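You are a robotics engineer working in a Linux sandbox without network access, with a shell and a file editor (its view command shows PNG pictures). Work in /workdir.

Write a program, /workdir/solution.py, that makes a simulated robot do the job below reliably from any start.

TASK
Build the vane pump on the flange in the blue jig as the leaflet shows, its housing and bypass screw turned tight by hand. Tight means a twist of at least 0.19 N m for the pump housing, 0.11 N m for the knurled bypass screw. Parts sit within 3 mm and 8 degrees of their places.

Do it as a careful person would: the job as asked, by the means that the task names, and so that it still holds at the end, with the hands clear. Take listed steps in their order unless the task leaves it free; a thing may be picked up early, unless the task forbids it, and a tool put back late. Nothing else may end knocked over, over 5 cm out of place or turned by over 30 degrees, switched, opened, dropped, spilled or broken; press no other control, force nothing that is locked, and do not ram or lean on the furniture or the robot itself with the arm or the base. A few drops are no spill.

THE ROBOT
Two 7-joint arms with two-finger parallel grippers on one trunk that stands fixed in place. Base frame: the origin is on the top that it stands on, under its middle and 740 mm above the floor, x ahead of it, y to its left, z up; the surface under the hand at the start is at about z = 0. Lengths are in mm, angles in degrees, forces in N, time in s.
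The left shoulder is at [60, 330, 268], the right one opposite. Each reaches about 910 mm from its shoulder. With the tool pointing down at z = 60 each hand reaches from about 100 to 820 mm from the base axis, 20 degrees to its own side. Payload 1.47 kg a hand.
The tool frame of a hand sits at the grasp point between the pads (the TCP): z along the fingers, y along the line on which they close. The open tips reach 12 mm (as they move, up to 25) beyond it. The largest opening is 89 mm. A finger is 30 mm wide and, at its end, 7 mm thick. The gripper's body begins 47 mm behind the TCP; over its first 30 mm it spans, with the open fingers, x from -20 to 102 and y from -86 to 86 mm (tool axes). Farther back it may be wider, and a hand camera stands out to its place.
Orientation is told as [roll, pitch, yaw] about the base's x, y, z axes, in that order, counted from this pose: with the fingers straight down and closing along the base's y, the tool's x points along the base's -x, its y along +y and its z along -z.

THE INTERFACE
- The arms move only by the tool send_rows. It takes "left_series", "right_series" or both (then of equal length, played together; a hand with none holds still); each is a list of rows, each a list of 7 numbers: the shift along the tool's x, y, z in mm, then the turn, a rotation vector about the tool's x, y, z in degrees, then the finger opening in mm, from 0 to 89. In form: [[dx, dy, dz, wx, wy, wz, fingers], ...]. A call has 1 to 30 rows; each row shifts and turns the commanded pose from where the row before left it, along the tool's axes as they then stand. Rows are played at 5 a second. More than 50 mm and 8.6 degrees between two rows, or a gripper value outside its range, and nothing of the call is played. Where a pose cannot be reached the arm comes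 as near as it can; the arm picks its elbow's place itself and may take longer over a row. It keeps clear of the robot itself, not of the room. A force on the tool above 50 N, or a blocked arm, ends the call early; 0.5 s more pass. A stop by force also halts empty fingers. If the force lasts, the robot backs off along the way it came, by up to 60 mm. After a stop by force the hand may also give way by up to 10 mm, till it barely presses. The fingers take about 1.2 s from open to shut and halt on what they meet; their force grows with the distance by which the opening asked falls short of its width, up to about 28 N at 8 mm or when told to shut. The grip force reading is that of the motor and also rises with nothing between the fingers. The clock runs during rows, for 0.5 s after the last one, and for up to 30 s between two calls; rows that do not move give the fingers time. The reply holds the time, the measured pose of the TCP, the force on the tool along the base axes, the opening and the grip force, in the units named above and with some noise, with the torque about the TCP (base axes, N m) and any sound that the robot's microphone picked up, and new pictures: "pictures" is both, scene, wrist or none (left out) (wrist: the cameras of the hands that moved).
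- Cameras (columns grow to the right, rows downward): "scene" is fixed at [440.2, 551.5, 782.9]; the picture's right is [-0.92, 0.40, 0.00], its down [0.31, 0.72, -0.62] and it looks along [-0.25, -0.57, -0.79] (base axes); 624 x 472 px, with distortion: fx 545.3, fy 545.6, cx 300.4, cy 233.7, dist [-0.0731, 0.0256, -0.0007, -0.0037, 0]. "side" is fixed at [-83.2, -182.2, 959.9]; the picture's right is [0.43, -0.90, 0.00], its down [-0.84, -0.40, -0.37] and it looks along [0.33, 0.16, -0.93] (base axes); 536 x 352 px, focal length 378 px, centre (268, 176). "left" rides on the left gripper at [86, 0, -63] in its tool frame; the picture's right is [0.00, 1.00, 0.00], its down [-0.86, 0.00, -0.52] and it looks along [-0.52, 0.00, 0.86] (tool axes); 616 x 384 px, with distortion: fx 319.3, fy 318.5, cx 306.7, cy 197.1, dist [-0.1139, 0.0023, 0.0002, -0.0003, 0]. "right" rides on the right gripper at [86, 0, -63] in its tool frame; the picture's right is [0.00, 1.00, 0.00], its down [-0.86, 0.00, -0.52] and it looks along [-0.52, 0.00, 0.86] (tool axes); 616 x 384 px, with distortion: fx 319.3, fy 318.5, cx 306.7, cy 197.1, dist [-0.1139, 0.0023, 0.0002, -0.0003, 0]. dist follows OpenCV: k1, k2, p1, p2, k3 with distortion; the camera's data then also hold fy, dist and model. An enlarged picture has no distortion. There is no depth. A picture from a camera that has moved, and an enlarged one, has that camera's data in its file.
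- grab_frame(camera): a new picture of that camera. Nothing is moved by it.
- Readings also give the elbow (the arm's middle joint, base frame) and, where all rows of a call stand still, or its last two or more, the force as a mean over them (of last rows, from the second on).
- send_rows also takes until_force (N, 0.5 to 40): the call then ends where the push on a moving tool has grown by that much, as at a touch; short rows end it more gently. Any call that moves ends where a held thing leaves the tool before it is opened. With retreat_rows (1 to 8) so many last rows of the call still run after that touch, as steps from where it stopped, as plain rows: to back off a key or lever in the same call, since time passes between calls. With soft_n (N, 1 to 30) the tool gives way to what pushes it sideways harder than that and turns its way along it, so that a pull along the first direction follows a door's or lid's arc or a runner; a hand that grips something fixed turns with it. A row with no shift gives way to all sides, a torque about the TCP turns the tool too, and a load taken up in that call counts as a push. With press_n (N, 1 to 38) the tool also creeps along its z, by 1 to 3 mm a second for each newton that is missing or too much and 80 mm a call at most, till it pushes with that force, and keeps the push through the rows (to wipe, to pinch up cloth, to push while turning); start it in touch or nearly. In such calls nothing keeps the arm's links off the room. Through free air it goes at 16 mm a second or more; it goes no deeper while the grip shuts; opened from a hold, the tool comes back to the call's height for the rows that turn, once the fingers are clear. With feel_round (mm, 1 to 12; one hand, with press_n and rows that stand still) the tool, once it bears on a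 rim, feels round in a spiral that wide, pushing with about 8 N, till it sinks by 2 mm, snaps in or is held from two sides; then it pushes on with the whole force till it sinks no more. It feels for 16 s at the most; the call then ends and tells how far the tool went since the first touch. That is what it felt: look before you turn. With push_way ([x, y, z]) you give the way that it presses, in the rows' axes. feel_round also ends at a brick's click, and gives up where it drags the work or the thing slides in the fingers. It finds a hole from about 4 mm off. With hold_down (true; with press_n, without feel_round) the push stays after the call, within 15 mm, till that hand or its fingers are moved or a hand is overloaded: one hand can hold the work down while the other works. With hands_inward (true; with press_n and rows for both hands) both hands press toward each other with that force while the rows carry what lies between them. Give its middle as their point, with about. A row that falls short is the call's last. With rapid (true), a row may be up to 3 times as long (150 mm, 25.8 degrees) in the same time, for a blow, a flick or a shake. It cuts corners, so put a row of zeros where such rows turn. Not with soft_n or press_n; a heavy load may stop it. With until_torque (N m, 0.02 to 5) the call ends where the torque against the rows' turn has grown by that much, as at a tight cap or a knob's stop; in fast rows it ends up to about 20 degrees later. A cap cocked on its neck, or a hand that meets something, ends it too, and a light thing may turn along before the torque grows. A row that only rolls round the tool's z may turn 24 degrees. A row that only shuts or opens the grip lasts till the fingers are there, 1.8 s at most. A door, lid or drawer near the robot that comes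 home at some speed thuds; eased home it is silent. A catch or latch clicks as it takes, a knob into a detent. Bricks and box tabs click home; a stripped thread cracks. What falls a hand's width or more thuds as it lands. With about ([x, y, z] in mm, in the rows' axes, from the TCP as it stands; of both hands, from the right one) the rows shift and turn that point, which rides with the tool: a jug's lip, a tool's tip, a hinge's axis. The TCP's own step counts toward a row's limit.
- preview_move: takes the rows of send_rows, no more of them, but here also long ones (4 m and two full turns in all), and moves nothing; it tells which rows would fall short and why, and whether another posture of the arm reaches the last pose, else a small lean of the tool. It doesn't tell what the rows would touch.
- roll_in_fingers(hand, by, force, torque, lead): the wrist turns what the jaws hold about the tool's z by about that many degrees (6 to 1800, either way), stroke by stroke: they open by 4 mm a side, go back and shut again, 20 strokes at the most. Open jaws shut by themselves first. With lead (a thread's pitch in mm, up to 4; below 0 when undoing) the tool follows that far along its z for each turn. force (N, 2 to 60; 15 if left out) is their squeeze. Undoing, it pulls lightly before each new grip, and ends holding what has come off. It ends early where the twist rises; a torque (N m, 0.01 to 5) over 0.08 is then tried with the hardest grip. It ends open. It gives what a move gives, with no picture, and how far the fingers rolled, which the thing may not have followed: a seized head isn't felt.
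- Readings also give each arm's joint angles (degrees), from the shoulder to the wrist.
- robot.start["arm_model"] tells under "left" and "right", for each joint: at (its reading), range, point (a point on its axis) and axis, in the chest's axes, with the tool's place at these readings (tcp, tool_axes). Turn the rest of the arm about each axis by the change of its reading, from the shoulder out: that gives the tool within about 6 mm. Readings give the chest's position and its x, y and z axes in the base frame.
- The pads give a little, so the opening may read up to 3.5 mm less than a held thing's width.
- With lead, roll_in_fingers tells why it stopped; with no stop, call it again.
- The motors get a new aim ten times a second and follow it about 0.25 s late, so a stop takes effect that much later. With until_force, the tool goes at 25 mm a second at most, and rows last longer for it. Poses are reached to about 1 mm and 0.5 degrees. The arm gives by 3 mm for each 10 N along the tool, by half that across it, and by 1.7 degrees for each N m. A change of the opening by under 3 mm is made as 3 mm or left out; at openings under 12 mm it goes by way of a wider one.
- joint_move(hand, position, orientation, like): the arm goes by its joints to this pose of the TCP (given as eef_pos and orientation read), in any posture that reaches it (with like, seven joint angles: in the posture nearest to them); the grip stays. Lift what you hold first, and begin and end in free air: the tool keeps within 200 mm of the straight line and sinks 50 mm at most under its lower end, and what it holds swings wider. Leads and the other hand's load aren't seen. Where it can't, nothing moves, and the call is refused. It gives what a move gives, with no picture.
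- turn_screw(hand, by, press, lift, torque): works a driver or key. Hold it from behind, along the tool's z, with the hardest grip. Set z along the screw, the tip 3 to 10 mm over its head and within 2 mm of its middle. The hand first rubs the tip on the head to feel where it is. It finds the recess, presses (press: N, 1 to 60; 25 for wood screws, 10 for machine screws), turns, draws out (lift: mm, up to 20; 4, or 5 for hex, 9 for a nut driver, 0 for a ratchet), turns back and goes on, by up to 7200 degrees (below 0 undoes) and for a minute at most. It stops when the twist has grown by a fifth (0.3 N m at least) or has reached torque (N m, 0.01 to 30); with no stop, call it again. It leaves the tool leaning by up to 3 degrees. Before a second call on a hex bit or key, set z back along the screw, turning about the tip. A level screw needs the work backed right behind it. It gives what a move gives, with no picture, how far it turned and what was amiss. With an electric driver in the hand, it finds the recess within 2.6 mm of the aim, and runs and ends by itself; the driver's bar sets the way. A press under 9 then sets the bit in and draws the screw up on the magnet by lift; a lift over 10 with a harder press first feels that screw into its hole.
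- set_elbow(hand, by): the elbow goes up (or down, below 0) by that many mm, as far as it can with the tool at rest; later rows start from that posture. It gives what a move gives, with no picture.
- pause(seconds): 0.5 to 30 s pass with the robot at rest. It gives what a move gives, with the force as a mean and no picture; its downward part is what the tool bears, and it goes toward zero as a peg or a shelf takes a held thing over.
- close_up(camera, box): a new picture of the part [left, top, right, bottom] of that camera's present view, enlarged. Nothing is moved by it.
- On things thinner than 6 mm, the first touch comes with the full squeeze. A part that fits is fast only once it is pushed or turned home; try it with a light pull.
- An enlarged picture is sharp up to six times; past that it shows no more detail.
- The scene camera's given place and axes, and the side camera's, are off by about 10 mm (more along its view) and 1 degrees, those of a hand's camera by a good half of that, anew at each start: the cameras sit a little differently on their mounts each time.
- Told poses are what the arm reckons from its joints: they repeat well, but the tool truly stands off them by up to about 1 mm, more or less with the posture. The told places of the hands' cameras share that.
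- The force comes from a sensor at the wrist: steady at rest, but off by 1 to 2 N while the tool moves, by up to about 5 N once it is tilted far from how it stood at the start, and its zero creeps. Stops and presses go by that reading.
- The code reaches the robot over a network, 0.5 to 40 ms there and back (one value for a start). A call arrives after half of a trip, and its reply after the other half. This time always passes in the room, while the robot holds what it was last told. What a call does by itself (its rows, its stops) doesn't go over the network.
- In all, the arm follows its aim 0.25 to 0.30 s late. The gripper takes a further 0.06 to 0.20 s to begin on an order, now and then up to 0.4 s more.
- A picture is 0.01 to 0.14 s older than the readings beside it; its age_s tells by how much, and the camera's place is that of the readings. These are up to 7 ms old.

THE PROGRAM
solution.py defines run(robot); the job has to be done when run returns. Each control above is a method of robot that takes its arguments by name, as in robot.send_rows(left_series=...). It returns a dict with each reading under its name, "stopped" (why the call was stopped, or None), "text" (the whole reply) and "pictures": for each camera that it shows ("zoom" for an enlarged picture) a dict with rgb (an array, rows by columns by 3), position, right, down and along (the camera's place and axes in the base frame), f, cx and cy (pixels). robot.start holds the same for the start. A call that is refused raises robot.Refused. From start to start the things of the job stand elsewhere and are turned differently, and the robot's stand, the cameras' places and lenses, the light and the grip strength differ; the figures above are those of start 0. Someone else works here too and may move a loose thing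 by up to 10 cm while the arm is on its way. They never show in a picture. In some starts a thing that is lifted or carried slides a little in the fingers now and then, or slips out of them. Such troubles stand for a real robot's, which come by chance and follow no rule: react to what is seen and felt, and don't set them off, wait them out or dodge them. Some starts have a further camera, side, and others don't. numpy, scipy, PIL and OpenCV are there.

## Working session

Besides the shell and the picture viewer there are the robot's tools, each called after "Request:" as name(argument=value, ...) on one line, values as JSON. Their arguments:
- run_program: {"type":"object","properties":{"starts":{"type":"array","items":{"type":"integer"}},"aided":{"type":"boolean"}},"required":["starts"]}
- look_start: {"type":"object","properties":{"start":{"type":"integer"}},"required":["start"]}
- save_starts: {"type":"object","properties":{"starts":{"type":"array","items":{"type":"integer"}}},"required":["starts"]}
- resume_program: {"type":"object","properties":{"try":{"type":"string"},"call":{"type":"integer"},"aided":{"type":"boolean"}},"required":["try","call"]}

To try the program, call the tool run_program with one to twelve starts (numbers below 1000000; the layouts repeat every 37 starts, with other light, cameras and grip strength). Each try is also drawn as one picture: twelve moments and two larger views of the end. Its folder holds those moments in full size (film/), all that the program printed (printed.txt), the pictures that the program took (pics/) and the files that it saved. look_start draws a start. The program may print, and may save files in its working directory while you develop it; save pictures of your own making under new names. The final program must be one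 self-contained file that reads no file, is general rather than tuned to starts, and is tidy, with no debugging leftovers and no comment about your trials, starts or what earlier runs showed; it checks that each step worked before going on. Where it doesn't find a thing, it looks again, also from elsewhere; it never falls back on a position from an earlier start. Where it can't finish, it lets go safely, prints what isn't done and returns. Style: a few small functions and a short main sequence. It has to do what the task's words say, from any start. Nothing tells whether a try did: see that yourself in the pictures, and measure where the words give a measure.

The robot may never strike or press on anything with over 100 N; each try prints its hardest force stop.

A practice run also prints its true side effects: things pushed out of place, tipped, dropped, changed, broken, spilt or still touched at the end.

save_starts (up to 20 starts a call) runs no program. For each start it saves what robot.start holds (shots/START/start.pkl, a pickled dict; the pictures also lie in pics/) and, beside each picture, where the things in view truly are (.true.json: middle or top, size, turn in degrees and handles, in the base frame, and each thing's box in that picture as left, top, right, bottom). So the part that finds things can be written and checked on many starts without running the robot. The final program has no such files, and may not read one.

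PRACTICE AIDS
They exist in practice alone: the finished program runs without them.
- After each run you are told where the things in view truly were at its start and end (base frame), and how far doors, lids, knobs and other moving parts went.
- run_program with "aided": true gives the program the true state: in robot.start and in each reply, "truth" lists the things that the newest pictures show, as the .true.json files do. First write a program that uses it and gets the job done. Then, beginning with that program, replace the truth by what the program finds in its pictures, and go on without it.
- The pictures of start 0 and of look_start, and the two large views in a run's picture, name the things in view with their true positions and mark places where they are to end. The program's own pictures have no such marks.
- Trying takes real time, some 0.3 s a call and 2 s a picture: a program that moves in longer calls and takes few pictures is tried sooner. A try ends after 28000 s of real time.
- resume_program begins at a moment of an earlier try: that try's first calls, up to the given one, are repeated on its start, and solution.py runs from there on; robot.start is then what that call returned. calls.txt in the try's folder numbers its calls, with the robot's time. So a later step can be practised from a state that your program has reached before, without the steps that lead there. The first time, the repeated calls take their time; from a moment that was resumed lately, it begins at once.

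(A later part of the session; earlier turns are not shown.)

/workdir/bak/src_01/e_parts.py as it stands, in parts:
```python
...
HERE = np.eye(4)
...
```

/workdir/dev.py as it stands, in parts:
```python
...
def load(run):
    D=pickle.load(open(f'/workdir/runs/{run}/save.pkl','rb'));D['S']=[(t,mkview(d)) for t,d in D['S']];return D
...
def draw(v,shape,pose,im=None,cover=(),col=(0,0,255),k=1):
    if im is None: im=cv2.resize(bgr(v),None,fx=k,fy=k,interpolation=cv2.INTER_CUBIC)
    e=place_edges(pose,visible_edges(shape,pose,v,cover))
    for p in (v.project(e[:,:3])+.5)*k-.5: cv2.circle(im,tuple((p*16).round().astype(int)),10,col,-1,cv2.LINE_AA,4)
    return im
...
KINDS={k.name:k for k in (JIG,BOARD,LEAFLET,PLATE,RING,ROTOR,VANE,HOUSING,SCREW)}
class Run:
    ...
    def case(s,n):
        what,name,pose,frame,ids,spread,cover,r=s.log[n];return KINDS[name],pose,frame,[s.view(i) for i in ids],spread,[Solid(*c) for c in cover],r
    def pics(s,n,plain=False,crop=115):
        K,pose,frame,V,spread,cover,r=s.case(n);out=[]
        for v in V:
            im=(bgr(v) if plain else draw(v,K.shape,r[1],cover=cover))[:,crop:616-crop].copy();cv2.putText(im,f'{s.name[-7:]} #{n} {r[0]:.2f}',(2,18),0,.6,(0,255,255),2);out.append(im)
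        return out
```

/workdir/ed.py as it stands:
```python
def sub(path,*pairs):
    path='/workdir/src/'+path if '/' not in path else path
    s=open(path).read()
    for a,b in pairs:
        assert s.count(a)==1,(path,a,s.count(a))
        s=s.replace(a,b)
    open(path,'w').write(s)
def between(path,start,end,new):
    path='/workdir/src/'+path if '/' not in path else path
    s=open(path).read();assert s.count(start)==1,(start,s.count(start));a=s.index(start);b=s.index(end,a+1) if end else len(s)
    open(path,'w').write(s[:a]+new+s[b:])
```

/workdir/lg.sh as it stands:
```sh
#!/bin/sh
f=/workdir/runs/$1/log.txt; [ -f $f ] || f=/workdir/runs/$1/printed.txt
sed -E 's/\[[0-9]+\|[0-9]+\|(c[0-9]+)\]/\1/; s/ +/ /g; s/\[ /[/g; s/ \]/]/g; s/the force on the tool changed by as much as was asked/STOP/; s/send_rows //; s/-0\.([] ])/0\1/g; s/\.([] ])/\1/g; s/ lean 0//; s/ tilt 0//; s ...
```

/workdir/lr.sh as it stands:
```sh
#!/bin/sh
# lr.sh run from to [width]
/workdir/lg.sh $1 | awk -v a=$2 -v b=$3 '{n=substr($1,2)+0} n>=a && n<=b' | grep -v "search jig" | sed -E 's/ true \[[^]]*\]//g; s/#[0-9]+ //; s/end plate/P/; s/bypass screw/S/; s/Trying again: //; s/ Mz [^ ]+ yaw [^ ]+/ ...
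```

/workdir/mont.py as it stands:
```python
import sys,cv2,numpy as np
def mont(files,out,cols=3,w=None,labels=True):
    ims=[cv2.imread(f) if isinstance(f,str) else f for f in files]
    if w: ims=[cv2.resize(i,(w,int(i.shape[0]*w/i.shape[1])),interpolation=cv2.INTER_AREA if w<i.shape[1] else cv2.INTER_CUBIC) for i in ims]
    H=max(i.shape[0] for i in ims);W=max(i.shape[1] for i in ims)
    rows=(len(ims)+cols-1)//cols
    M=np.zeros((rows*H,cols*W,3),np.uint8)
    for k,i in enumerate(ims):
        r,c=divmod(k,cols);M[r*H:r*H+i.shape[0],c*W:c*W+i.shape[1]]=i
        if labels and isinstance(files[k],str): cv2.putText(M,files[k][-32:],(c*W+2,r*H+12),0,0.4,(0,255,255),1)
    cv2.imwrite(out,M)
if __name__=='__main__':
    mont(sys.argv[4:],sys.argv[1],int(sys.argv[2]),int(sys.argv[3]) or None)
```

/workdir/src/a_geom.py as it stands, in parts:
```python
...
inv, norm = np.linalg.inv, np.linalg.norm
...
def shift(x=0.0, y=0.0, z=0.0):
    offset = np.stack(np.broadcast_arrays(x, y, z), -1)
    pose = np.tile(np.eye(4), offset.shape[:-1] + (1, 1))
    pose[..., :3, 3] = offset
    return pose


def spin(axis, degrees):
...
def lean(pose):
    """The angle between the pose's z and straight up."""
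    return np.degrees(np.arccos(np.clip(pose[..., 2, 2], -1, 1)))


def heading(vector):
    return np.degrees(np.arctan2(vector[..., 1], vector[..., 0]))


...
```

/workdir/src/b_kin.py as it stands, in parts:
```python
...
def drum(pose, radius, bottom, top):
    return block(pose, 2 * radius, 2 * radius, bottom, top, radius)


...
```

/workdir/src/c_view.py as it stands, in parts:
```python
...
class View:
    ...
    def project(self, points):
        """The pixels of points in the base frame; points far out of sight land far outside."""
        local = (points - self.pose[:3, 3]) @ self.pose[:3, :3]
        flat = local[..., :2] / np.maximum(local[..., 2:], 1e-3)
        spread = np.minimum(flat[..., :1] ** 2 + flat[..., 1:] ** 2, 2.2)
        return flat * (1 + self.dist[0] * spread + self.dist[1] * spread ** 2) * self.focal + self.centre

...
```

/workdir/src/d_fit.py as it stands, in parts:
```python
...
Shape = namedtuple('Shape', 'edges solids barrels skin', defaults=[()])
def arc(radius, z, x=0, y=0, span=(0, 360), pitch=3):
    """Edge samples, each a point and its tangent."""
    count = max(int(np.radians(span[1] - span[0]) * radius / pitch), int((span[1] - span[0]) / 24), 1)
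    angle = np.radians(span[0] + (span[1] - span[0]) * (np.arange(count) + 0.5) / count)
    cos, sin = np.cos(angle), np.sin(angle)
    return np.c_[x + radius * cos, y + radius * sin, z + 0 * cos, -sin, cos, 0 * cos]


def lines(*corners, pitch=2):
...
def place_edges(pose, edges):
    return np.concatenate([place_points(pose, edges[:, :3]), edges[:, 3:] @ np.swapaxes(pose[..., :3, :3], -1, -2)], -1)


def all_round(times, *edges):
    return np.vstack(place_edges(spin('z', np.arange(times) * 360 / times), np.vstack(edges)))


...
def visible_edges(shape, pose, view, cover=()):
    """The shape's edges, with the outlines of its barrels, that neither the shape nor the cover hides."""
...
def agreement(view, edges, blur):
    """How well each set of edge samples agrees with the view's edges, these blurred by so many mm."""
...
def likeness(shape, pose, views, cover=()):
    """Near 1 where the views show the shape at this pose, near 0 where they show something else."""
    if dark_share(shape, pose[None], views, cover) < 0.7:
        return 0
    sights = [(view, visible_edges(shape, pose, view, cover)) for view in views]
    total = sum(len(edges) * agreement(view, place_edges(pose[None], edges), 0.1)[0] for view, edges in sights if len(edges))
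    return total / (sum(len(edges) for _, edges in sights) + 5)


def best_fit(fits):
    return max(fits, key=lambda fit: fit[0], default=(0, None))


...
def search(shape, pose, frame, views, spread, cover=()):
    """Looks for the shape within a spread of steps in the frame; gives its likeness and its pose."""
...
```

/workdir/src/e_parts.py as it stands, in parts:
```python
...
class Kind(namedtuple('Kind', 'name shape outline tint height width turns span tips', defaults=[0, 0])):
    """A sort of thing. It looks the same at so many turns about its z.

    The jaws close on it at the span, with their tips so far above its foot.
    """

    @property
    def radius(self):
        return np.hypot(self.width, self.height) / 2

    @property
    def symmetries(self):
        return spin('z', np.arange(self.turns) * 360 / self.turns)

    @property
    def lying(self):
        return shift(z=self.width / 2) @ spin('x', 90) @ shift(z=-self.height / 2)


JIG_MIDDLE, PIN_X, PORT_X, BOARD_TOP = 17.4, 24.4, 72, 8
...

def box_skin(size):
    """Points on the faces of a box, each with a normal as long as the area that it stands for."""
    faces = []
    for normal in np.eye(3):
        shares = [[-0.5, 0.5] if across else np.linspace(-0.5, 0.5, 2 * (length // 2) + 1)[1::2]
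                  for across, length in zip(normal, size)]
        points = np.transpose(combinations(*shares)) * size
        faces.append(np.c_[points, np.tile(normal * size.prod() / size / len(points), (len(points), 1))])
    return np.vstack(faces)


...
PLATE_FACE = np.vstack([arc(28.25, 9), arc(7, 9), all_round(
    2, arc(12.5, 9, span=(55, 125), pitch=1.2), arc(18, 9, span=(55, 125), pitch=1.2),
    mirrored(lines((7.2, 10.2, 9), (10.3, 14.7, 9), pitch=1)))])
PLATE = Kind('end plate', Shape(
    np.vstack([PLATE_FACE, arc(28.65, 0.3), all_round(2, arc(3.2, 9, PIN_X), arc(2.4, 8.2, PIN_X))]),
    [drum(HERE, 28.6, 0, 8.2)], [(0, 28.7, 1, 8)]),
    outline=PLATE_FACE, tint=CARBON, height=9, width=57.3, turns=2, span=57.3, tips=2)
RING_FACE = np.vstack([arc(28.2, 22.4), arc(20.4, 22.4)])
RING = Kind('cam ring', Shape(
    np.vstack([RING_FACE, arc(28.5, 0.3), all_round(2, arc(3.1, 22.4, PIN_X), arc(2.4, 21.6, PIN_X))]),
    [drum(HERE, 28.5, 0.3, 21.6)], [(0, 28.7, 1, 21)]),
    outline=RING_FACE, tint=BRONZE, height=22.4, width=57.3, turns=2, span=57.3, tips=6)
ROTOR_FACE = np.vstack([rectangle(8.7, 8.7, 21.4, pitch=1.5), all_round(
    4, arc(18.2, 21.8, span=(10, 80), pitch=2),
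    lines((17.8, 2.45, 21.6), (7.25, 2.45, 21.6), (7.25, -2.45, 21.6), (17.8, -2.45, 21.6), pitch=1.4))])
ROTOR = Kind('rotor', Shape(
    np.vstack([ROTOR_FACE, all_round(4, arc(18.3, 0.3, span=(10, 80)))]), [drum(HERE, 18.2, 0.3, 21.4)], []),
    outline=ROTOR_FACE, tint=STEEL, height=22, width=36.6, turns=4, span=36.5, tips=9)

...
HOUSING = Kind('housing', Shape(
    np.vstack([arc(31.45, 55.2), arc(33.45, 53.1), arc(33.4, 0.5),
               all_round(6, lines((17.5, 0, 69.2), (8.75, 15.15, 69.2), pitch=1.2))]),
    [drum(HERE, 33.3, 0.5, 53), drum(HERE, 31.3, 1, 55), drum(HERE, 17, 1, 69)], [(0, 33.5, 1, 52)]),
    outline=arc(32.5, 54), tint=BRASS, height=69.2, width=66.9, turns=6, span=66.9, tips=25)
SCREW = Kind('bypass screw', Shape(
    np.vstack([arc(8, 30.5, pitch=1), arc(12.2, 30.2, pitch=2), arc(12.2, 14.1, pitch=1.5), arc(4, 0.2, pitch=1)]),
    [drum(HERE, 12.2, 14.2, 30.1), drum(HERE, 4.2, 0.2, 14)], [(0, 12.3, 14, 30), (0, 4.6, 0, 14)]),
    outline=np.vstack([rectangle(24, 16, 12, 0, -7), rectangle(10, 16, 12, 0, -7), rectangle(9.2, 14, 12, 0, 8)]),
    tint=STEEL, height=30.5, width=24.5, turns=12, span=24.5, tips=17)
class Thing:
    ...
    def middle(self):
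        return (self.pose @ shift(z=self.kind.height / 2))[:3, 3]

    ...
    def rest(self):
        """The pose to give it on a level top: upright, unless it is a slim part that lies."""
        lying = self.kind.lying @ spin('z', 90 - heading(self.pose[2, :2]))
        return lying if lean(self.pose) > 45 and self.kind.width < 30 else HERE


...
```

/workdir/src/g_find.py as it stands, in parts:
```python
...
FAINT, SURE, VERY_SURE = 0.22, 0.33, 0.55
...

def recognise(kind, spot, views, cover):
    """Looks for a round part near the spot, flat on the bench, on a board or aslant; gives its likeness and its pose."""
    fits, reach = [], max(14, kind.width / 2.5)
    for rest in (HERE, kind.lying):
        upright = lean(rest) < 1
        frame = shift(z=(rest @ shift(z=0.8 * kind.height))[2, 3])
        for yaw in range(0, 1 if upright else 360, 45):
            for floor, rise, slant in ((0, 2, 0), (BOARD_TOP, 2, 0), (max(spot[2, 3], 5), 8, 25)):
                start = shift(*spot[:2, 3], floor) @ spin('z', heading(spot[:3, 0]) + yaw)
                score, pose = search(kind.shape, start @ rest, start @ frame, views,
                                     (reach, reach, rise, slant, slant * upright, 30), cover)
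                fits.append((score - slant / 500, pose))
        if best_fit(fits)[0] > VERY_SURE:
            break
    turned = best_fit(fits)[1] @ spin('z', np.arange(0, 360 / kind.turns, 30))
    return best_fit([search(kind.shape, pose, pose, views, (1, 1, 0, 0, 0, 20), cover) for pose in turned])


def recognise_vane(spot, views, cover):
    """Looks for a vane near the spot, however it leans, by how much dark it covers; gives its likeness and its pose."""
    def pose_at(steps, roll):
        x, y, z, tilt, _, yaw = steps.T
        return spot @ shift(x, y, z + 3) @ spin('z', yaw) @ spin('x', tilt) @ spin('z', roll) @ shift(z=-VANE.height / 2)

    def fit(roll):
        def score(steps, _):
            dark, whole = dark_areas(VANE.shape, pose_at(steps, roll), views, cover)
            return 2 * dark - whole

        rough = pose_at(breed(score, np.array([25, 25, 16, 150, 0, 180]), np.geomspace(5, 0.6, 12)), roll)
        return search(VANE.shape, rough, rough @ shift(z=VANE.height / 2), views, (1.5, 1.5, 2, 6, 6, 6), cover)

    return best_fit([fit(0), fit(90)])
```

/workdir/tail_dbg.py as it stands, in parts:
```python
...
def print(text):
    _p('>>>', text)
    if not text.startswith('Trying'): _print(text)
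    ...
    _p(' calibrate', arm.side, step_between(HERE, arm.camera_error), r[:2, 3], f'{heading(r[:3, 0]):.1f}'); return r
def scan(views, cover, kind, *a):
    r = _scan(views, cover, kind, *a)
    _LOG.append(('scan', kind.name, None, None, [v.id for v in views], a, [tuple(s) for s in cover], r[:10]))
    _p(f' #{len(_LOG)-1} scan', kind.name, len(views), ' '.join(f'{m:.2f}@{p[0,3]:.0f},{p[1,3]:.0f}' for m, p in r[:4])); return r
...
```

Request:
run_program(starts=[2,13,16,21,27,28,29,33], aided=true)

```text
start 2: the program crashed; ended at 305 s after 127 calls; force stops 0; side effects: none; picture: runs/030_start2/film.png
truly, at the start (base frame, mm): carbon end plate middle [426.0, 534.0, 10.0], turned -76.0 degrees; slotted rotor middle [214.0, 236.0, 11.0], turned 179.0 degrees; cam ring middle [293.0, 543.0, 19.0], turned -109.0 degrees; carbon end plate middle [415.0, 383.0, 13.0], turned -11.0 degrees; pump housing middle [413.0, 11.0, 34.0], turned 119.0 degrees; knurled bypass screw middle [443.0, -67.0, 12.0], turned -103.0 degrees; leaflet middle [579.0, 166.0, 133.0], turned -91.0 degrees; kitting board middle [340.0, 446.0, 4.0], turned -102.0 degrees; kitting board middle [214.0, -66.0, 12.0], turned -121.0 degrees
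truly, at the end (base frame, mm): carbon end plate middle [300.0, 180.0, 49.0], turned 89.0 degrees; slotted rotor middle [402.0, 112.0, 19.0], turned -140.0 degrees; cam ring middle [293.0, 543.0, 19.0], turned -109.0 degrees; carbon vane middle [199.0, 13.0, 19.0], turned -31.0 degrees; carbon vane middle [179.0, -22.0, 19.0], turned -31.0 degrees; carbon vane middle [158.0, -56.0, 19.0], turned -31.0 degrees; carbon vane middle [137.0, -90.0, 19.0], turned -31.0 degrees; carbon end plate middle [415.0, 383.0, 13.0], turned -11.0 degrees; pump housing middle [413.0, 11.0, 34.0], turned 119.0 degrees; knurled bypass screw middle [443.0, -67.0, 12.0], turned -103.0 degrees; leaflet middle [579.0, 166.0, 133.0], turned -91.0 degrees; kitting board middle [340.0, 446.0, 4.0], turned -102.0 degrees; kitting board middle [214.0, -66.0, 12.0], turned -121.0 degrees
Traceback (most recent call last):
  File "solution.py", line 1579, in run
    _run2(robot)
    ~~~~~^^^^^^^
  File "solution.py", line 1560, in run
    try: _run(_Spy(robot))
         ~~~~^^^^^^^^^^^^^
  File "solution.py", line 1474, in run
    part = fit_part(arms, to_do[0])
  File "solution.py", line 1411, in fit_part
    find_again(arms, thing)
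    ~~~~~~~~~~^^^^^^^^^^^^^
  File "solution.py", line 1095, in find_again
    if not (inspect(arms, thing.kind, last) or found_in(close_views(arms, last[:3, 3], 200, 320))):
                                               ~~~~~~~~^^^^^^^^^^^^^^^^^^^^^^^^^^^^^^^^^^^^^^^^^^
  File "solution.py", line 1091, in found_in
    spots = scan(views, bench.cover(), thing.kind, before=bench.first_sight)
TypeError: scan() got an unexpected keyword argument 'before'

start 13: the program ran to its end; ended at 500 s after 177 calls; force stops 0; side effects: none; picture: runs/030_start13/film.png
truly, at the start (base frame, mm): carbon end plate middle [373.0, 303.0, 13.0], turned -78.0 degrees; slotted rotor middle [419.0, -124.0, 11.0], turned 32.0 degrees; cam ring middle [268.0, 289.0, 19.0], turned 11.0 degrees; carbon vane middle [190.0, -172.0, 19.0], turned -6.0 degrees; carbon vane middle [186.0, -212.0, 19.0], turned -6.0 degrees; carbon vane middle [182.0, -251.0, 19.0], turned -6.0 degrees; carbon vane middle [177.0, -291.0, 19.0], turned -6.0 degrees; carbon end plate middle [97.0, -47.0, 5.0], turned -76.0 degrees; pump housing middle [356.0, -236.0, 39.0], turned 51.0 degrees; knurled bypass screw middle [221.0, -418.0, 12.0], turned 151.0 degrees; kitting board middle [237.0, -237.0, 12.0], turned -96.0 degrees; leaflet middle [604.0, -75.0, 133.0], turned -86.0 degrees; kitting board middle [312.0, 224.0, 4.0], turned -76.0 degrees
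truly, at the end (base frame, mm): carbon end plate middle [300.0, -20.0, 49.0], turned -90.0 degrees; slotted rotor middle [475.0, -96.0, 11.0], turned -91.0 degrees; cam ring middle [268.0, 289.0, 19.0], turned 11.0 degrees; carbon vane middle [190.0, -172.0, 19.0], turned -6.0 degrees; carbon vane middle [186.0, -212.0, 19.0], turned -6.0 degrees; carbon vane middle [182.0, -251.0, 19.0], turned -6.0 degrees; carbon vane middle [177.0, -291.0, 19.0], turned -6.0 degrees; carbon end plate middle [97.0, -47.0, 5.0], turned -76.0 degrees; pump housing middle [356.0, -236.0, 39.0], turned 51.0 degrees; knurled bypass screw middle [221.0, -418.0, 12.0], turned 151.0 degrees
Stopped, as the rotor could not be fitted. Not done: rotor, cam ring, vane 1, vane 2, vane 3, vane 4, upper end plate, housing, bypass screw.

start 16: the program ran to its end; ended at 523 s after 163 calls; force stops 0; side effects: none; picture: runs/030_start16/film.png
truly, at the start (base frame, mm): carbon end plate middle [326.0, 370.0, 11.0], turned -167.0 degrees; slotted rotor middle [260.0, 467.0, 11.0], turned 75.0 degrees; cam ring middle [163.0, 67.0, 11.0], turned -37.0 degrees; carbon vane middle [245.0, -72.0, 19.0], turned 2.0 degrees; carbon vane middle [246.0, -112.0, 19.0], turned 2.0 degrees; carbon vane middle [248.0, -152.0, 19.0], turned 2.0 degrees; carbon vane middle [249.0, -192.0, 19.0], turned 2.0 degrees; carbon end plate middle [410.0, 192.0, 5.0], turned 9.0 degrees; pump housing middle [421.0, -84.0, 39.0], turned -92.0 degrees; knurled bypass screw middle [163.0, -267.0, 12.0], turned -167.0 degrees; kitting board middle [300.0, -131.0, 12.0], turned -88.0 degrees; leaflet middle [613.0, 65.0, 133.0], turned -89.0 degrees; kitting board middle [248.0, 266.0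, 4.0], turned -88.0 degrees; brass elbow middle [591.0, -426.0, 12.0], turned -83.0 degrees; brass elbow middle [591.0, -475.0, 12.0], turned 178.0 degrees; parts bin middle [640.0, -450.0, 30.0], turned -90.0 degrees
truly, at the end (base frame, mm): 
Stopped, as the lower end plate could not be fitted. Not done: lower end plate, rotor, cam ring, vane 1, vane 2, vane 3, vane 4, upper end plate, housing, bypass screw.

start 21: the program ran to its end; ended at 500 s after 183 calls; force stops 0; side effects: none; picture: runs/030_start21/film.png
truly, at the start (base frame, mm): carbon end plate middle [21.0, 213.0, 5.0], turned 74.0 degrees; slotted rotor middle [154.0, 241.0, 11.0], turned 121.0 degrees; cam ring middle [144.0, 46.0, 11.0], turned -7.0 degrees; carbon vane middle [230.0, -131.0, 19.0], turned 6.0 degrees; carbon vane middle [234.0, -171.0, 19.0], turned 6.0 degrees; carbon vane middle [239.0, -210.0, 19.0], turned 6.0 degrees; carbon vane middle [243.0, -250.0, 19.0], turned 6.0 degrees; carbon end plate middle [396.0, 337.0, 13.0], turned 124.0 degrees; pump housing middle [365.0, -74.0, 39.0], turned -23.0 degrees; knurled bypass screw middle [361.0, -193.0, 20.0], turned -160.0 degrees; leaflet middle [606.0, 152.0, 133.0], turned -100.0 degrees; kitting board middle [289.0, -185.0, 12.0], turned -84.0 degrees; kitting board middle [337.0, 324.0, 4.0], turned -110.0 degrees; brass elbow middle [591.0, -426.0, 12.0], turned -83.0 degrees
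truly, at the end (base frame, mm): carbon end plate middle [21.0, 213.0, 5.0], turned 74.0 degrees; slotted rotor middle [237.0, 157.0, 20.0], turned -163.0 degrees; cam ring middle [144.0, 46.0, 11.0], turned -7.0 degrees; carbon vane middle [230.0, -131.0, 19.0], turned 6.0 degrees; carbon vane middle [234.0, -171.0, 19.0], turned 6.0 degrees; carbon vane middle [239.0, -210.0, 19.0], turned 6.0 degrees; carbon vane middle [243.0, -250.0, 19.0], turned 6.0 degrees; carbon end plate middle [300.0, 79.0, 49.0], turned -90.0 degrees; pump housing middle [365.0, -74.0, 39.0], turned -23.0 degrees; knurled bypass screw middle [361.0, -193.0, 20.0], turned -160.0 degrees
Stopped, as the rotor could not be fitted. Not done: rotor, cam ring, vane 1, vane 2, vane 3, vane 4, upper end plate, housing, bypass screw.

start 27: the program crashed; ended at 488 s after 224 calls; force stops 0; side effects: none; picture: runs/030_start27/film.png
truly, at the start (base frame, mm): carbon end plate middle [147.0, 508.0, 5.0], turned 37.0 degrees; slotted rotor middle [-19.0, 222.0, 11.0], turned 105.0 degrees; cam ring middle [136.0, 192.0, 11.0], turned 27.0 degrees; carbon vane middle [180.0, -81.0, 19.0], turned 5.0 degrees; carbon vane middle [183.0, -121.0, 19.0], turned 5.0 degrees; carbon vane middle [187.0, -161.0, 19.0], turned 5.0 degrees; carbon vane middle [190.0, -200.0, 19.0], turned 5.0 degrees; carbon end plate middle [378.0, 101.0, 5.0], turned -68.0 degrees; pump housing middle [361.0, -84.0, 39.0], turned -109.0 degrees; knurled bypass screw middle [369.0, -181.0, 12.0], turned -9.0 degrees; leaflet middle [562.0, 42.0, 133.0], turned -81.0 degrees; kitting board middle [240.0, 350.0, 4.0], turned -90.0 degrees
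truly, at the end (base frame, mm): carbon end plate middle [147.0, 508.0, 5.0], turned 37.0 degrees; slotted rotor middle [86.0, 163.0, 11.0], turned 112.0 degrees; cam ring middle [136.0, 192.0, 11.0], turned 27.0 degrees; carbon vane middle [180.0, -81.0, 19.0], turned 5.0 degrees; carbon vane middle [183.0, -121.0, 19.0], turned 5.0 degrees; carbon vane middle [187.0, -161.0, 19.0], turned 5.0 degrees; carbon vane middle [190.0, -200.0, 19.0], turned 5.0 degrees; carbon end plate middle [250.0, 130.0, 49.0], turned 90.0 degrees; pump housing middle [361.0, -84.0, 39.0], turned -109.0 degrees; knurled bypass screw middle [369.0, -181.0, 12.0], turned -9.0 degrees; kitting board middle [240.0, 350.0, 4.0], turned -90.0 degrees; kitting board middle [238.0, -136.0, 12.0], turned -85.0 degrees
Traceback (most recent call last):
  File "solution.py", line 1579, in run
    _run2(robot)
    ~~~~~^^^^^^^
  File "solution.py", line 1560, in run
    try: _run(_Spy(robot))
         ~~~~^^^^^^^^^^^^^
  File "solution.py", line 1474, in run
    part = fit_part(arms, to_do[0])
  File "solution.py", line 1411, in fit_part
    find_again(arms, thing)
    ~~~~~~~~~~^^^^^^^^^^^^^
  File "solution.py", line 1095, in find_again
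    if not (inspect(arms, thing.kind, last) or found_in(close_views(arms, last[:3, 3], 200, 320))):
                                               ~~~~~~~~^^^^^^^^^^^^^^^^^^^^^^^^^^^^^^^^^^^^^^^^^^
  File "solution.py", line 1091, in found_in
    spots = scan(views, bench.cover(), thing.kind, before=bench.first_sight)
TypeError: scan() got an unexpected keyword argument 'before'

start 28: the program crashed; ended at 448 s after 230 calls; force stops 0; side effects: none; picture: runs/030_start28/film.png
truly, at the start (base frame, mm): carbon end plate middle [233.0, 222.0, 9.0], turned 94.0 degrees; slotted rotor middle [401.0, 164.0, 11.0], turned 166.0 degrees; cam ring middle [146.0, 105.0, 11.0], turned 154.0 degrees; carbon vane middle [179.0, -139.0, 19.0], turned 9.0 degrees; carbon vane middle [185.0, -178.0, 19.0], turned 9.0 degrees; carbon vane middle [192.0, -218.0, 19.0], turned 9.0 degrees; carbon vane middle [198.0, -257.0, 19.0], turned 9.0 degrees; carbon end plate middle [68.0, 215.0, 5.0], turned 100.0 degrees; pump housing middle [331.0, -154.0, 42.0], turned -168.0 degrees; knurled bypass screw middle [418.0, -195.0, 12.0], turned -73.0 degrees; leaflet middle [594.0, 41.0, 133.0], turned -86.0 degrees; kitting board middle [241.0, -190.0, 12.0], turned -81.0 degrees; brass elbow middle [591.0, -426.0, 12.0], turned -83.0 degrees; brass elbow middle [591.0, -475.0, 12.0], turned 178.0 degrees
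truly, at the end (base frame, mm): carbon end plate middle [300.0, 80.0, 49.0], turned -90.0 degrees; slotted rotor middle [300.0, 80.0, 64.0], turned -136.0 degrees; cam ring middle [301.0, 80.0, 64.0], turned -90.0 degrees; carbon vane middle [291.0, 71.0, 64.0], turned -136.0 degrees; carbon vane middle [311.0, 70.0, 64.0], turned 134.0 degrees; carbon vane middle [311.0, 90.0, 64.0], turned -136.0 degrees; carbon vane middle [202.0, -175.0, 15.0], turned -59.0 degrees; carbon end plate middle [68.0, 215.0, 5.0], turned 100.0 degrees; pump housing middle [331.0, -154.0, 42.0], turned -168.0 degrees; knurled bypass screw middle [418.0, -195.0, 12.0], turned -73.0 degrees; kitting board middle [241.0, -190.0, 12.0], turned -81.0 degrees; leaflet middle [594.0, 41.0, 133.0], turned -86.0 degrees
Traceback (most recent call last):
  File "solution.py", line 1579, in run
    _run2(robot)
    ~~~~~^^^^^^^
  File "solution.py", line 1560, in run
    try: _run(_Spy(robot))
         ~~~~^^^^^^^^^^^^^
  File "solution.py", line 1474, in run
    part = fit_part(arms, to_do[0])
  File "solution.py", line 1411, in fit_part
    find_again(arms, thing)
    ~~~~~~~~~~^^^^^^^^^^^^^
  File "solution.py", line 1095, in find_again
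    if not (inspect(arms, thing.kind, last) or found_in(close_views(arms, last[:3, 3], 200, 320))):
                                               ~~~~~~~~^^^^^^^^^^^^^^^^^^^^^^^^^^^^^^^^^^^^^^^^^^
  File "solution.py", line 1091, in found_in
    spots = scan(views, bench.cover(), thing.kind, before=bench.first_sight)
TypeError: scan() got an unexpected keyword argument 'before'

start 29: the program crashed; ended at 259 s after 87 calls; force stops 0; side effects: none; picture: runs/030_start29/film.png
truly, at the start (base frame, mm): carbon end plate middle [404.0, -204.0, 5.0], turned 46.0 degrees; slotted rotor middle [409.0, 159.0, 11.0], turned -34.0 degrees; cam ring middle [259.0, 86.0, 19.0], turned -163.0 degrees; carbon vane middle [192.0, -317.0, 19.0], turned -6.0 degrees; carbon vane middle [187.0, -357.0, 19.0], turned -6.0 degrees; carbon vane middle [183.0, -397.0, 19.0], turned -6.0 degrees; carbon vane middle [179.0, -437.0, 19.0], turned -6.0 degrees; carbon end plate middle [127.0, -38.0, 5.0], turned 150.0 degrees; pump housing middle [324.0, -325.0, 42.0], turned 21.0 degrees; knurled bypass screw middle [367.0, -438.0, 12.0], turned -26.0 degrees; leaflet middle [607.0, -147.0, 133.0], turned -80.0 degrees; kitting board middle [194.0, 94.0, 4.0], turned -51.0 degrees; kitting board middle [238.0, -383.0, 12.0], turned -96.0 degrees
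truly, at the end (base frame, mm): carbon end plate middle [404.0, -204.0, 5.0], turned 46.0 degrees; slotted rotor middle [409.0, 159.0, 11.0], turned -34.0 degrees; cam ring middle [259.0, 86.0, 19.0], turned -163.0 degrees; carbon vane middle [192.0, -317.0, 19.0], turned -6.0 degrees; carbon vane middle [187.0, -357.0, 19.0], turned -6.0 degrees; carbon vane middle [183.0, -397.0, 19.0], turned -6.0 degrees; carbon vane middle [179.0, -437.0, 19.0], turned -6.0 degrees; carbon end plate middle [75.0, -65.0, 5.0], turned 149.0 degrees; pump housing middle [324.0, -325.0, 42.0], turned 21.0 degrees; knurled bypass screw middle [367.0, -438.0, 12.0], turned -26.0 degrees; kitting board middle [194.0, 94.0, 4.0], turned -51.0 degrees
Traceback (most recent call last):
  File "solution.py", line 1579, in run
    _run2(robot)
    ~~~~~^^^^^^^
  File "solution.py", line 1560, in run
    try: _run(_Spy(robot))
         ~~~~^^^^^^^^^^^^^
  File "solution.py", line 1474, in run
    part = fit_part(arms, to_do[0])
  File "solution.py", line 1411, in fit_part
    find_again(arms, thing)
    ~~~~~~~~~~^^^^^^^^^^^^^
  File "solution.py", line 1095, in find_again
    if not (inspect(arms, thing.kind, last) or found_in(close_views(arms, last[:3, 3], 200, 320))):
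                                               ~~~~~~~~^^^^^^^^^^^^^^^^^^^^^^^^^^^^^^^^^^^^^^^^^^
  File "solution.py", line 1091, in found_in
    spots = scan(views, bench.cover(), thing.kind, before=bench.first_sight)
TypeError: scan() got an unexpected keyword argument 'before'

start 33: the program crashed; ended at 294 s after 106 calls; force stops 0; side effects: none; picture: runs/030_start33/film.png
truly, at the start (base frame, mm): carbon end plate middle [438.0, 22.0, 5.0], turned 166.0 degrees; slotted rotor middle [421.0, 251.0, 11.0], turned -129.0 degrees; cam ring middle [138.0, 199.0, 11.0], turned -153.0 degrees; carbon vane middle [222.0, -181.0, 19.0], turned 4.0 degrees; carbon vane middle [224.0, -221.0, 19.0], turned 4.0 degrees; carbon vane middle [227.0, -260.0, 19.0], turned 4.0 degrees; carbon vane middle [229.0, -300.0, 19.0], turned 4.0 degrees; carbon end plate middle [154.0, -64.0, 5.0], turned -31.0 degrees; pump housing middle [364.0, -197.0, 42.0], turned -66.0 degrees; knurled bypass screw middle [270.0, -311.0, 20.0], turned -149.0 degrees; leaflet middle [599.0, -55.0, 133.0], turned -91.0 degrees; kitting board middle [278.0, -237.0, 12.0], turned -86.0 degrees; kitting board middle [290.0, 200.0, 4.0], turned -90.0 degrees
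truly, at the end (base frame, mm): carbon end plate middle [438.0, 22.0, 5.0], turned 166.0 degrees; slotted rotor middle [421.0, 251.0, 11.0], turned -129.0 degrees; cam ring middle [138.0, 199.0, 11.0], turned -153.0 degrees; carbon vane middle [222.0, -181.0, 19.0], turned 4.0 degrees; carbon vane middle [224.0, -221.0, 19.0], turned 4.0 degrees; carbon vane middle [227.0, -260.0, 19.0], turned 4.0 degrees; carbon vane middle [229.0, -300.0, 19.0], turned 4.0 degrees; carbon end plate middle [153.0, 9.0, 5.0], turned -50.0 degrees; pump housing middle [364.0, -197.0, 42.0], turned -66.0 degrees; knurled bypass screw middle [270.0, -311.0, 20.0], turned -149.0 degrees; kitting board middle [290.0, 200.0, 4.0], turned -90.0 degrees; kitting board middle [278.0, -237.0, 12.0], turned -86.0 degrees
Traceback (most recent call last):
  File "solution.py", line 1579, in run
    _run2(robot)
    ~~~~~^^^^^^^
  File "solution.py", line 1560, in run
    try: _run(_Spy(robot))
         ~~~~^^^^^^^^^^^^^
  File "solution.py", line 1474, in run
    part = fit_part(arms, to_do[0])
  File "solution.py", line 1411, in fit_part
    find_again(arms, thing)
    ~~~~~~~~~~^^^^^^^^^^^^^
  File "solution.py", line 1095, in find_again
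    if not (inspect(arms, thing.kind, last) or found_in(close_views(arms, last[:3, 3], 200, 320))):
                                               ~~~~~~~~^^^^^^^^^^^^^^^^^^^^^^^^^^^^^^^^^^^^^^^^^^
  File "solution.py", line 1091, in found_in
    spots = scan(views, bench.cover(), thing.kind, before=bench.first_sight)
TypeError: scan() got an unexpected keyword argument 'before'
```

```bash
cd /workdir && sed -i 's/def scan(views, cover, kind, \*a):/def scan(views, cover, kind, *a, **k):/; s/r = _scan(views, cover, kind, \*a)/r = _scan(views, cover, kind, *a, **k)/' tail_dbg.py; for s in 13 16 21; do echo == $s; ./lr.sh 030_start$s 0 900 130 | grep -A12 -m1 DROP; done
```

```text
== 13
c105 >>> DROP rotor [373 -73 147]
c107 >>> the rotor is not between the fingers
c112 recognise rotor 2 [373 -72 0] 0.42 [377 -76 20] lean 90 err [-97 19 9] yaw -13
c112 GRIP rotor right slant 70 yaw -10
c114 search rotor 0.06 [-5 3 0 0 0 6] [371 -73 20] lean 90 err [-103 22 9] yaw -6
c114 >>> the rotor is no longer where it was
c119 recognise rotor 2 [377 -76 0] 0.42 [378 -69 24] lean 90 err [-96 26 13] yaw -14
c119 GRIP rotor right slant 55 yaw 165
c121 search rotor 0.27 [0 4 0 0 0 7] [379 -65 24] lean 90 err [-96 30 13] yaw -6
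c126 >>> the rotor is not between the fingers
c131 recognise rotor 2 [379 -65 0] 0.46 [378 -57 27] lean 77 err [-96 38 16] yaw -12
c131 GRIP rotor right slant 55 yaw -21
c133 search rotor 0.02 [0 0 0 0 0 1] [378 -56 27] lean 77 err [-96 39 16] yaw -11
== 16
c86 >>> DROP P [335 105 146]
c88 >>> the P is not between the fingers
c93 recognise P 2 [335 104 34] 0.33 [356 87 57] lean 86 err [-54 -105 52] yaw 80
c93 GRIP P left slant 40 yaw 13
c95 search P 0.57 [4 3 0 0 0 1] [360 90 57] lean 86 err [-49 -101 52] yaw 81
c100 >>> the P is not between the fingers
c105 recognise P 2 [360 90 32] 0.38 [363 88 26] lean 90 err [-46 -103 21] yaw 82
c105 GRIP P left slant 55 yaw 173
c107 search P 0.10 [0 -1 0 0 0 -6] [364 86 26] lean 90 err [-46 -105 21] yaw 76
c107 >>> the P is no longer where it was
c112 recognise P 2 [363 88 32] 0.43 [372 68 53] lean 81 err [-38 -123 48] yaw 76
c112 GRIP P left slant 55 yaw 179
c114 search P 0.74 [3 -4 0 0 0 0] [374 64 53] lean 81 err [-35 -127 48] yaw 77
== 21
c114 >>> DROP rotor [243 139 154]
c116 >>> the rotor is not between the fingers
c121 recognise rotor 2 [243 142 14] 0.47 [250 133 29] lean 90 err [12 -28 10] yaw -27 tilt 31
c121 GRIP rotor left slant 55 yaw -8
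c123 search rotor 0.12 [5 -4 0 0 0 -5] [256 129 29] lean 90 err [18 -32 10] yaw -33 tilt 31
c123 >>> the rotor is no longer where it was
c128 recognise rotor 2 [250 133 12] 0.37 [234 135 36] lean 107 err [-3 -26 17] yaw 12 tilt 31
c128 GRIP rotor left slant 40 yaw 37
c130 search rotor 0.09 [-4 4 0 0 0 5] [229 140 36] lean 107 err [-8 -21 17] yaw 18 tilt 31
c130 >>> the rotor is no longer where it was
c135 recognise rotor 2 [234 135 10] 0.34 [231 148 15] lean 90 err [-6 -13 -3] yaw -25 tilt 31
c135 GRIP rotor left slant 90 yaw 2
c137 search rotor 0.18 [4 -5 0 0 0 7] [236 143 15] lean 90 err [-1 -18 -3] yaw -17 tilt 31
```

```bash
cd /workdir && cat > t18.py <<'E'
from dev import *
ims=[]
for s in (13,16,21):
    R=Run(f'030_start{s}');N=[n for n,l in enumerate(R.log) if l[0]=='recognise' and lean(l[7][1])>45 and l[1]!='bypass screw']
    print(s,[(n,round(float(R.log[n][7][0]),2)) for n in N])
    for n in N[0:3:2]:
        K,_,_,V,_,c,r=R.case(n);print([len(visible_edges(K.shape,r[1],v,c)) for v in V]);ims+=R.pics(n)
mont(ims,'pics/m42.png',6,220)
E
python t18.py
```

```text
13 [(25, 0.42), (27, 0.42), (29, 0.46), (31, 0.48), (33, 0.45), (35, 0.42), (36, 0.44), (38, 0.43)]
[50, 132]
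[52, 139]
16 [(21, 0.33), (23, 0.38), (25, 0.43), (27, 0.39), (29, 0.52), (31, 0.61), (33, 0.49), (35, 0.62)]
[205, 250]
[218, 96]
21 [(26, 0.47), (28, 0.37), (30, 0.34), (32, 0.5), (34, 0.42), (36, 0.37), (38, 0.44), (40, 0.42)]
[132, 51]
[132, 48]
```

View /workdir/pics/m42.png

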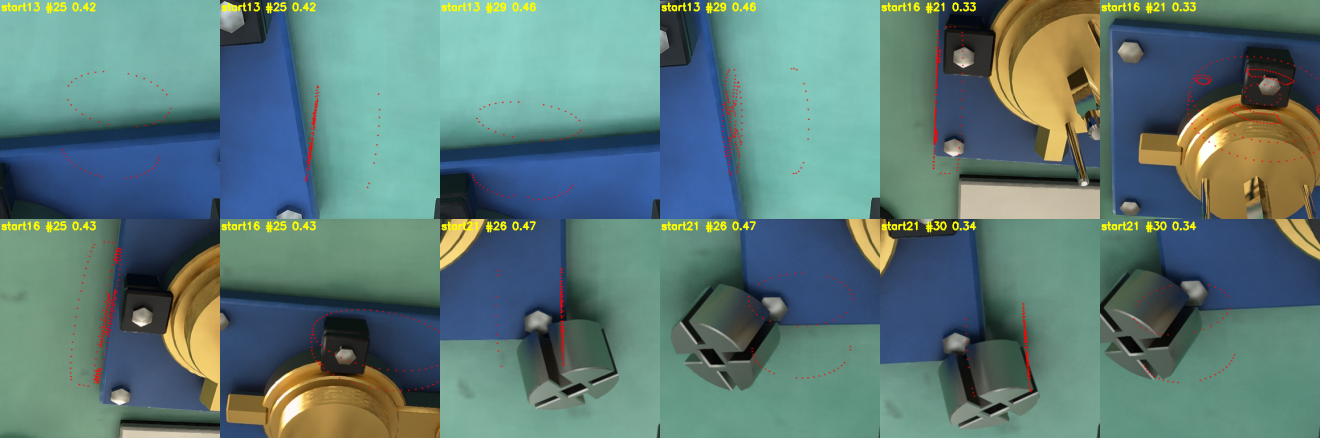

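```bash
cd /workdir && python - <<'E'
from ed import *
between('g_find.py',"def recognise(","def recognise_vane(",'''def recognise(kind, spot, views, cover):
    """Looks for a round part near the spot, upright, lying or aslant; gives its likeness and its pose."""
    fits, reach = [], max(14, kind.width / 2.5)
    for tilt in (0, 90, 30, 60):
        stances = [(0, 2, 0), (BOARD_TOP, 2, 0)] * (tilt % 90 == 0) + [(max(spot[2, 3] - 4, 5), 10, 25)]
        for yaw in range(0, 360 if tilt else 1, 45):
            for floor, rise, slant in stances:
                start = shift(*spot[:2, 3], floor) @ spin('z', heading(spot[:3, 0]) + yaw) @ kind.tilted(tilt)
                frame = start @ shift(z=kind.height * (0.5 if tilt else 0.8)) @ spin('x', -tilt)
                score, pose = search(kind.shape, start, frame, views, (reach, reach, rise, slant, slant, 30), cover)
                fits.append((score - slant / 500, pose))
        if best_fit(fits)[0] > VERY_SURE:
            break
    turned = best_fit(fits)[1] @ spin('z', np.arange(0, 360 / kind.turns, 30))
    return best_fit([search(kind.shape, pose, pose, views, (1, 1, 0, 0, 0, 20), cover) for pose in turned])


''')
sub('e_parts.py',('''    @property
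    def lying(self):
        return shift(z=self.width / 2) @ spin('x', 90) @ shift(z=-self.height / 2)
''','''    def tilted(self, angle):
        """Its pose when it is tilted about its middle and touches a level top."""
        pose = spin('x', angle) @ shift(z=-self.height / 2)
        return shift(z=self.width / 2 * pose[2, 1] - pose[2, 3]) @ pose
'''),("self.kind.lying @","self.kind.tilted(90) @"),
("def box_skin(",'''def at_both_ends(height, *edges):
    return np.vstack([*edges, place_edges(shift(z=height) @ spin('x', 180), np.vstack(edges))])


def box_skin('''),
("np.vstack([PLATE_FACE, arc(28.65, 0.3), all_round(2, arc(3.2, 9, PIN_X), arc(2.4, 8.2, PIN_X))])","at_both_ends(9, PLATE_FACE, all_round(2, arc(3.2, 9, PIN_X), arc(2.4, 8.2, PIN_X)))"),
("[drum(HERE, 28.6, 0, 8.2)]","[drum(HERE, 28.3, 0.8, 8.2)]"),
("np.vstack([RING_FACE, arc(28.5, 0.3), all_round(2, arc(3.1, 22.4, PIN_X), arc(2.4, 21.6, PIN_X))])","at_both_ends(22.3, RING_FACE, all_round(2, arc(3.1, 22.4, PIN_X), arc(2.4, 21.6, PIN_X)))"),
("[drum(HERE, 28.5, 0.3, 21.6)]","[drum(HERE, 28.3, 0.7, 21.6)]"),
("Shape(\n    np.vstack([ROTOR_FACE, all_round(4, arc(18.3, 0.3, span=(10, 80)))]), [drum(HERE, 18.2, 0.3, 21.4)], []),",
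 "Shape(\n    at_both_ends(22, ROTOR_FACE, all_round(4, lines((18.1, 2.3, 0), (18.1, 2.3, 22), pitch=3))),\n    [drum(HERE, 18.2, 0.6, 21.4)], [(0, 18.3, 1, 21)]),"))
sub('d_fit.py',('''    total = sum(len(edges) * agreement(view, place_edges(pose[None], edges), 0.1)[0] for view, edges in sights if len(edges))
    return total / (sum(len(edges) for _, edges in sights) + 5)
''','''    return min([agreement(view, place_edges(pose[None], edges), 0.1)[0] * len(edges) / (len(edges) + 5)
                for view, edges in sights if len(edges) > 15], default=0)
'''),("Near 1 where the views show the shape at this pose, near 0 where they show something else.","Near 1 where all views show the shape at this pose, near 0 where one shows something else."))
E
sed -i 's/K.lying/K.tilted(90)/' t7.py
cat > t20.py <<'E'
from dev import *
from collections import defaultdict
part=int(sys.argv[1]);O=[];i=0
for run in sorted(glob.glob('runs/027*/save.pkl')+glob.glob('runs/030*/save.pkl')+glob.glob('runs/024_start9/save.pkl')):
    R=Run(run.split('/')[1]);seen=[];nf=0
    for n,l in enumerate(R.log):
        if l[0]=='recognise' and l[1]!='vane' and l[4] and all(k!=l[1] or norm(p-l[2][:2,3])>12 for k,p in seen):
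            seen.append((l[1],l[2][:2,3]));K=KINDS[l[1]]
            T=[t for v in l[4] for t in R.raw[v]['truth'] if t['name'].endswith(K.name) and norm((t['centre']-l[2][:3,3])[:2])<26]
            nf+=not T
            if not T and nf>4: continue
            i+=1
            if i%2!=part: continue
            K,spot,_,V,_,cover,r=R.case(n);t0=time.time();s,p=recognise(K,spot,V,cover)
            e=lambda p:Thing(K,p).middle()-T[0]['centre'] if T else None
            O.append((run[5:16],n,K.name,r[0],s,e(r[1]),e(p),lean(p),T[0]['tilt'] if T else None,time.time()-t0,p))
pickle.dump(O,open(f'/tmp/rec{part}.pkl','wb'))
E
cat > t21.py <<'E'
from dev import *
O=sum([pickle.load(open(f'/tmp/rec{k}.pkl','rb')) for k in (0,1)],[])
for K in (PLATE,RING,ROTOR,HOUSING,SCREW):
    A=[o for o in O if o[2]==K.name];T=[o for o in A if o[5] is not None];G=[o for o in T if norm(o[6])<3.5 and min(abs(o[7]-o[8]),abs(180-o[7]-o[8]))<6]
    print(K.name,len(G),'true min',np.sort([o[4] for o in G])[:4],'med',np.median([o[4] for o in G]).round(2),'dz',np.median([o[6][2] for o in G]).round(1),'t',np.mean([o[9] for o in G]).round(),'false',-np.sort([-o[4] for o in A if o[5] is None])[:6])
    for o in T:
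        if not any(o is g for g in G): print('   BAD',o[0],o[1],f'{o[3]:.2f} {o[4]:.2f}',o[6],int(o[7]),o[8])
E
python t20.py 0 & python t20.py 1; wait; python t21.py
```

```text
Still running in the background as job /tmp/bash_jobs.1000/79ffb49b2828 (pid 7167).
```

```bash
J=/tmp/bash_jobs.1000/79ffb49b2828; for i in $(seq 110); do [ -f $J/rc ] && break; sleep 5; done; cat $J/stdout $J/stderr
```

```text
end plate 37 true min [0.63 0.7  0.7  0.7 ] med 0.74 dz -0.0 t 9.0 false [0.28 0.22 0.17 0.05]
   BAD 027_start12 11 0.76 0.76 [ 0.89 -3.13  1.73] 0 0
   BAD 027_start4/ 132 0.11 0.19 [-7.75 26.19 -1.47] 67 90
cam ring 18 true min [0.61 0.62 0.64 0.64] med 0.69 dz 0.1 t 17.0 false []
rotor 18 true min [0.59 0.64 0.65 0.66] med 0.69 dz 0.0 t 6.0 false [0.21 0.2  0.14]
   BAD 030_start21 26 0.47 0.17 [13.27 -4.27 -3.91] 90 31
housing 17 true min [0.65 0.65 0.66 0.67] med 0.7 dz 0.5 t 4.0 false [0.21]
bypass screw 14 true min [0.25 0.28 0.33 0.35] med 0.4 dz 0.3 t 21.0 false [0.41 0.29 0.23 0.22 0.22 0.21]
   BAD 027_start4/ 17 0.29 0.24 [ 0.93 -0.13 -1.81] 114 90
   BAD 030_start13 17 0.39 0.32 [ 4.3   0.54 -4.25] 109 90
   BAD 030_start16 18 0.24 0.29 [1.88 7.13 2.34] 55 90
   BAD 030_start21 18 0.37 0.30 [ 14.53 -12.79 -10.38] 101 90
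   BAD 030_start27 16 0.33 0.26 [-9.22 -9.46 -0.45] 55 90
```

```bash
cd /workdir && cat > t18.py <<'E'
from dev import *
O=sum([pickle.load(open(f'/tmp/rec{k}.pkl','rb')) for k in (0,1)],[]);ims=[]
A=sorted([o for o in O if o[2]=='bypass screw' and (o[5] is not None or o[4]>.25)],key=lambda o:o[4])
print([(o[0],o[1],round(float(o[4]),2),o[5] is None) for o in A])
for o in [A[k] for k in (0,1,2,3,-1)]+[o for o in A if o[5] is None][-1:]:
    R=Run(o[0].rstrip('/'));K,_,_,V,_,c,r=R.case(o[1])
    for v in V:
        x,y=v.project(Thing(K,o[10]).middle()).astype(int);ims.append(cv2.getRectSubPix(draw(v,K.shape,o[10],cover=c),(220,220),(int(x),int(y))))
mont(ims,'pics/m43.png',6)
E
python t18.py
```

```text
[('027_start4/', 17, 0.24, False), ('027_start10', 104, 0.25, False), ('030_start27', 16, 0.26, False), ('027_start7/', 74, 0.28, False), ('030_start16', 18, 0.29, False), ('030_start33', 16, 0.29, True), ('030_start21', 18, 0.3, False), ('030_start13', 17, 0.32, False), ('027_start11', 16, 0.33, False), ('027_start0/', 18, 0.35, False), ('027_start12', 18, 0.35, False), ('027_start10', 17, 0.35, False), ('027_start7/', 76, 0.4, False), ('024_start9/', 69, 0.4, False), ('030_start16', 19, 0.41, True), ('030_start2/', 16, 0.41, False), ('027_start1/', 18, 0.42, False), ('024_start9/', 16, 0.43, False), ('030_start28', 16, 0.43, False), ('030_start29', 18, 0.44, False), ('027_start3/', 17, 0.45, False)]
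```

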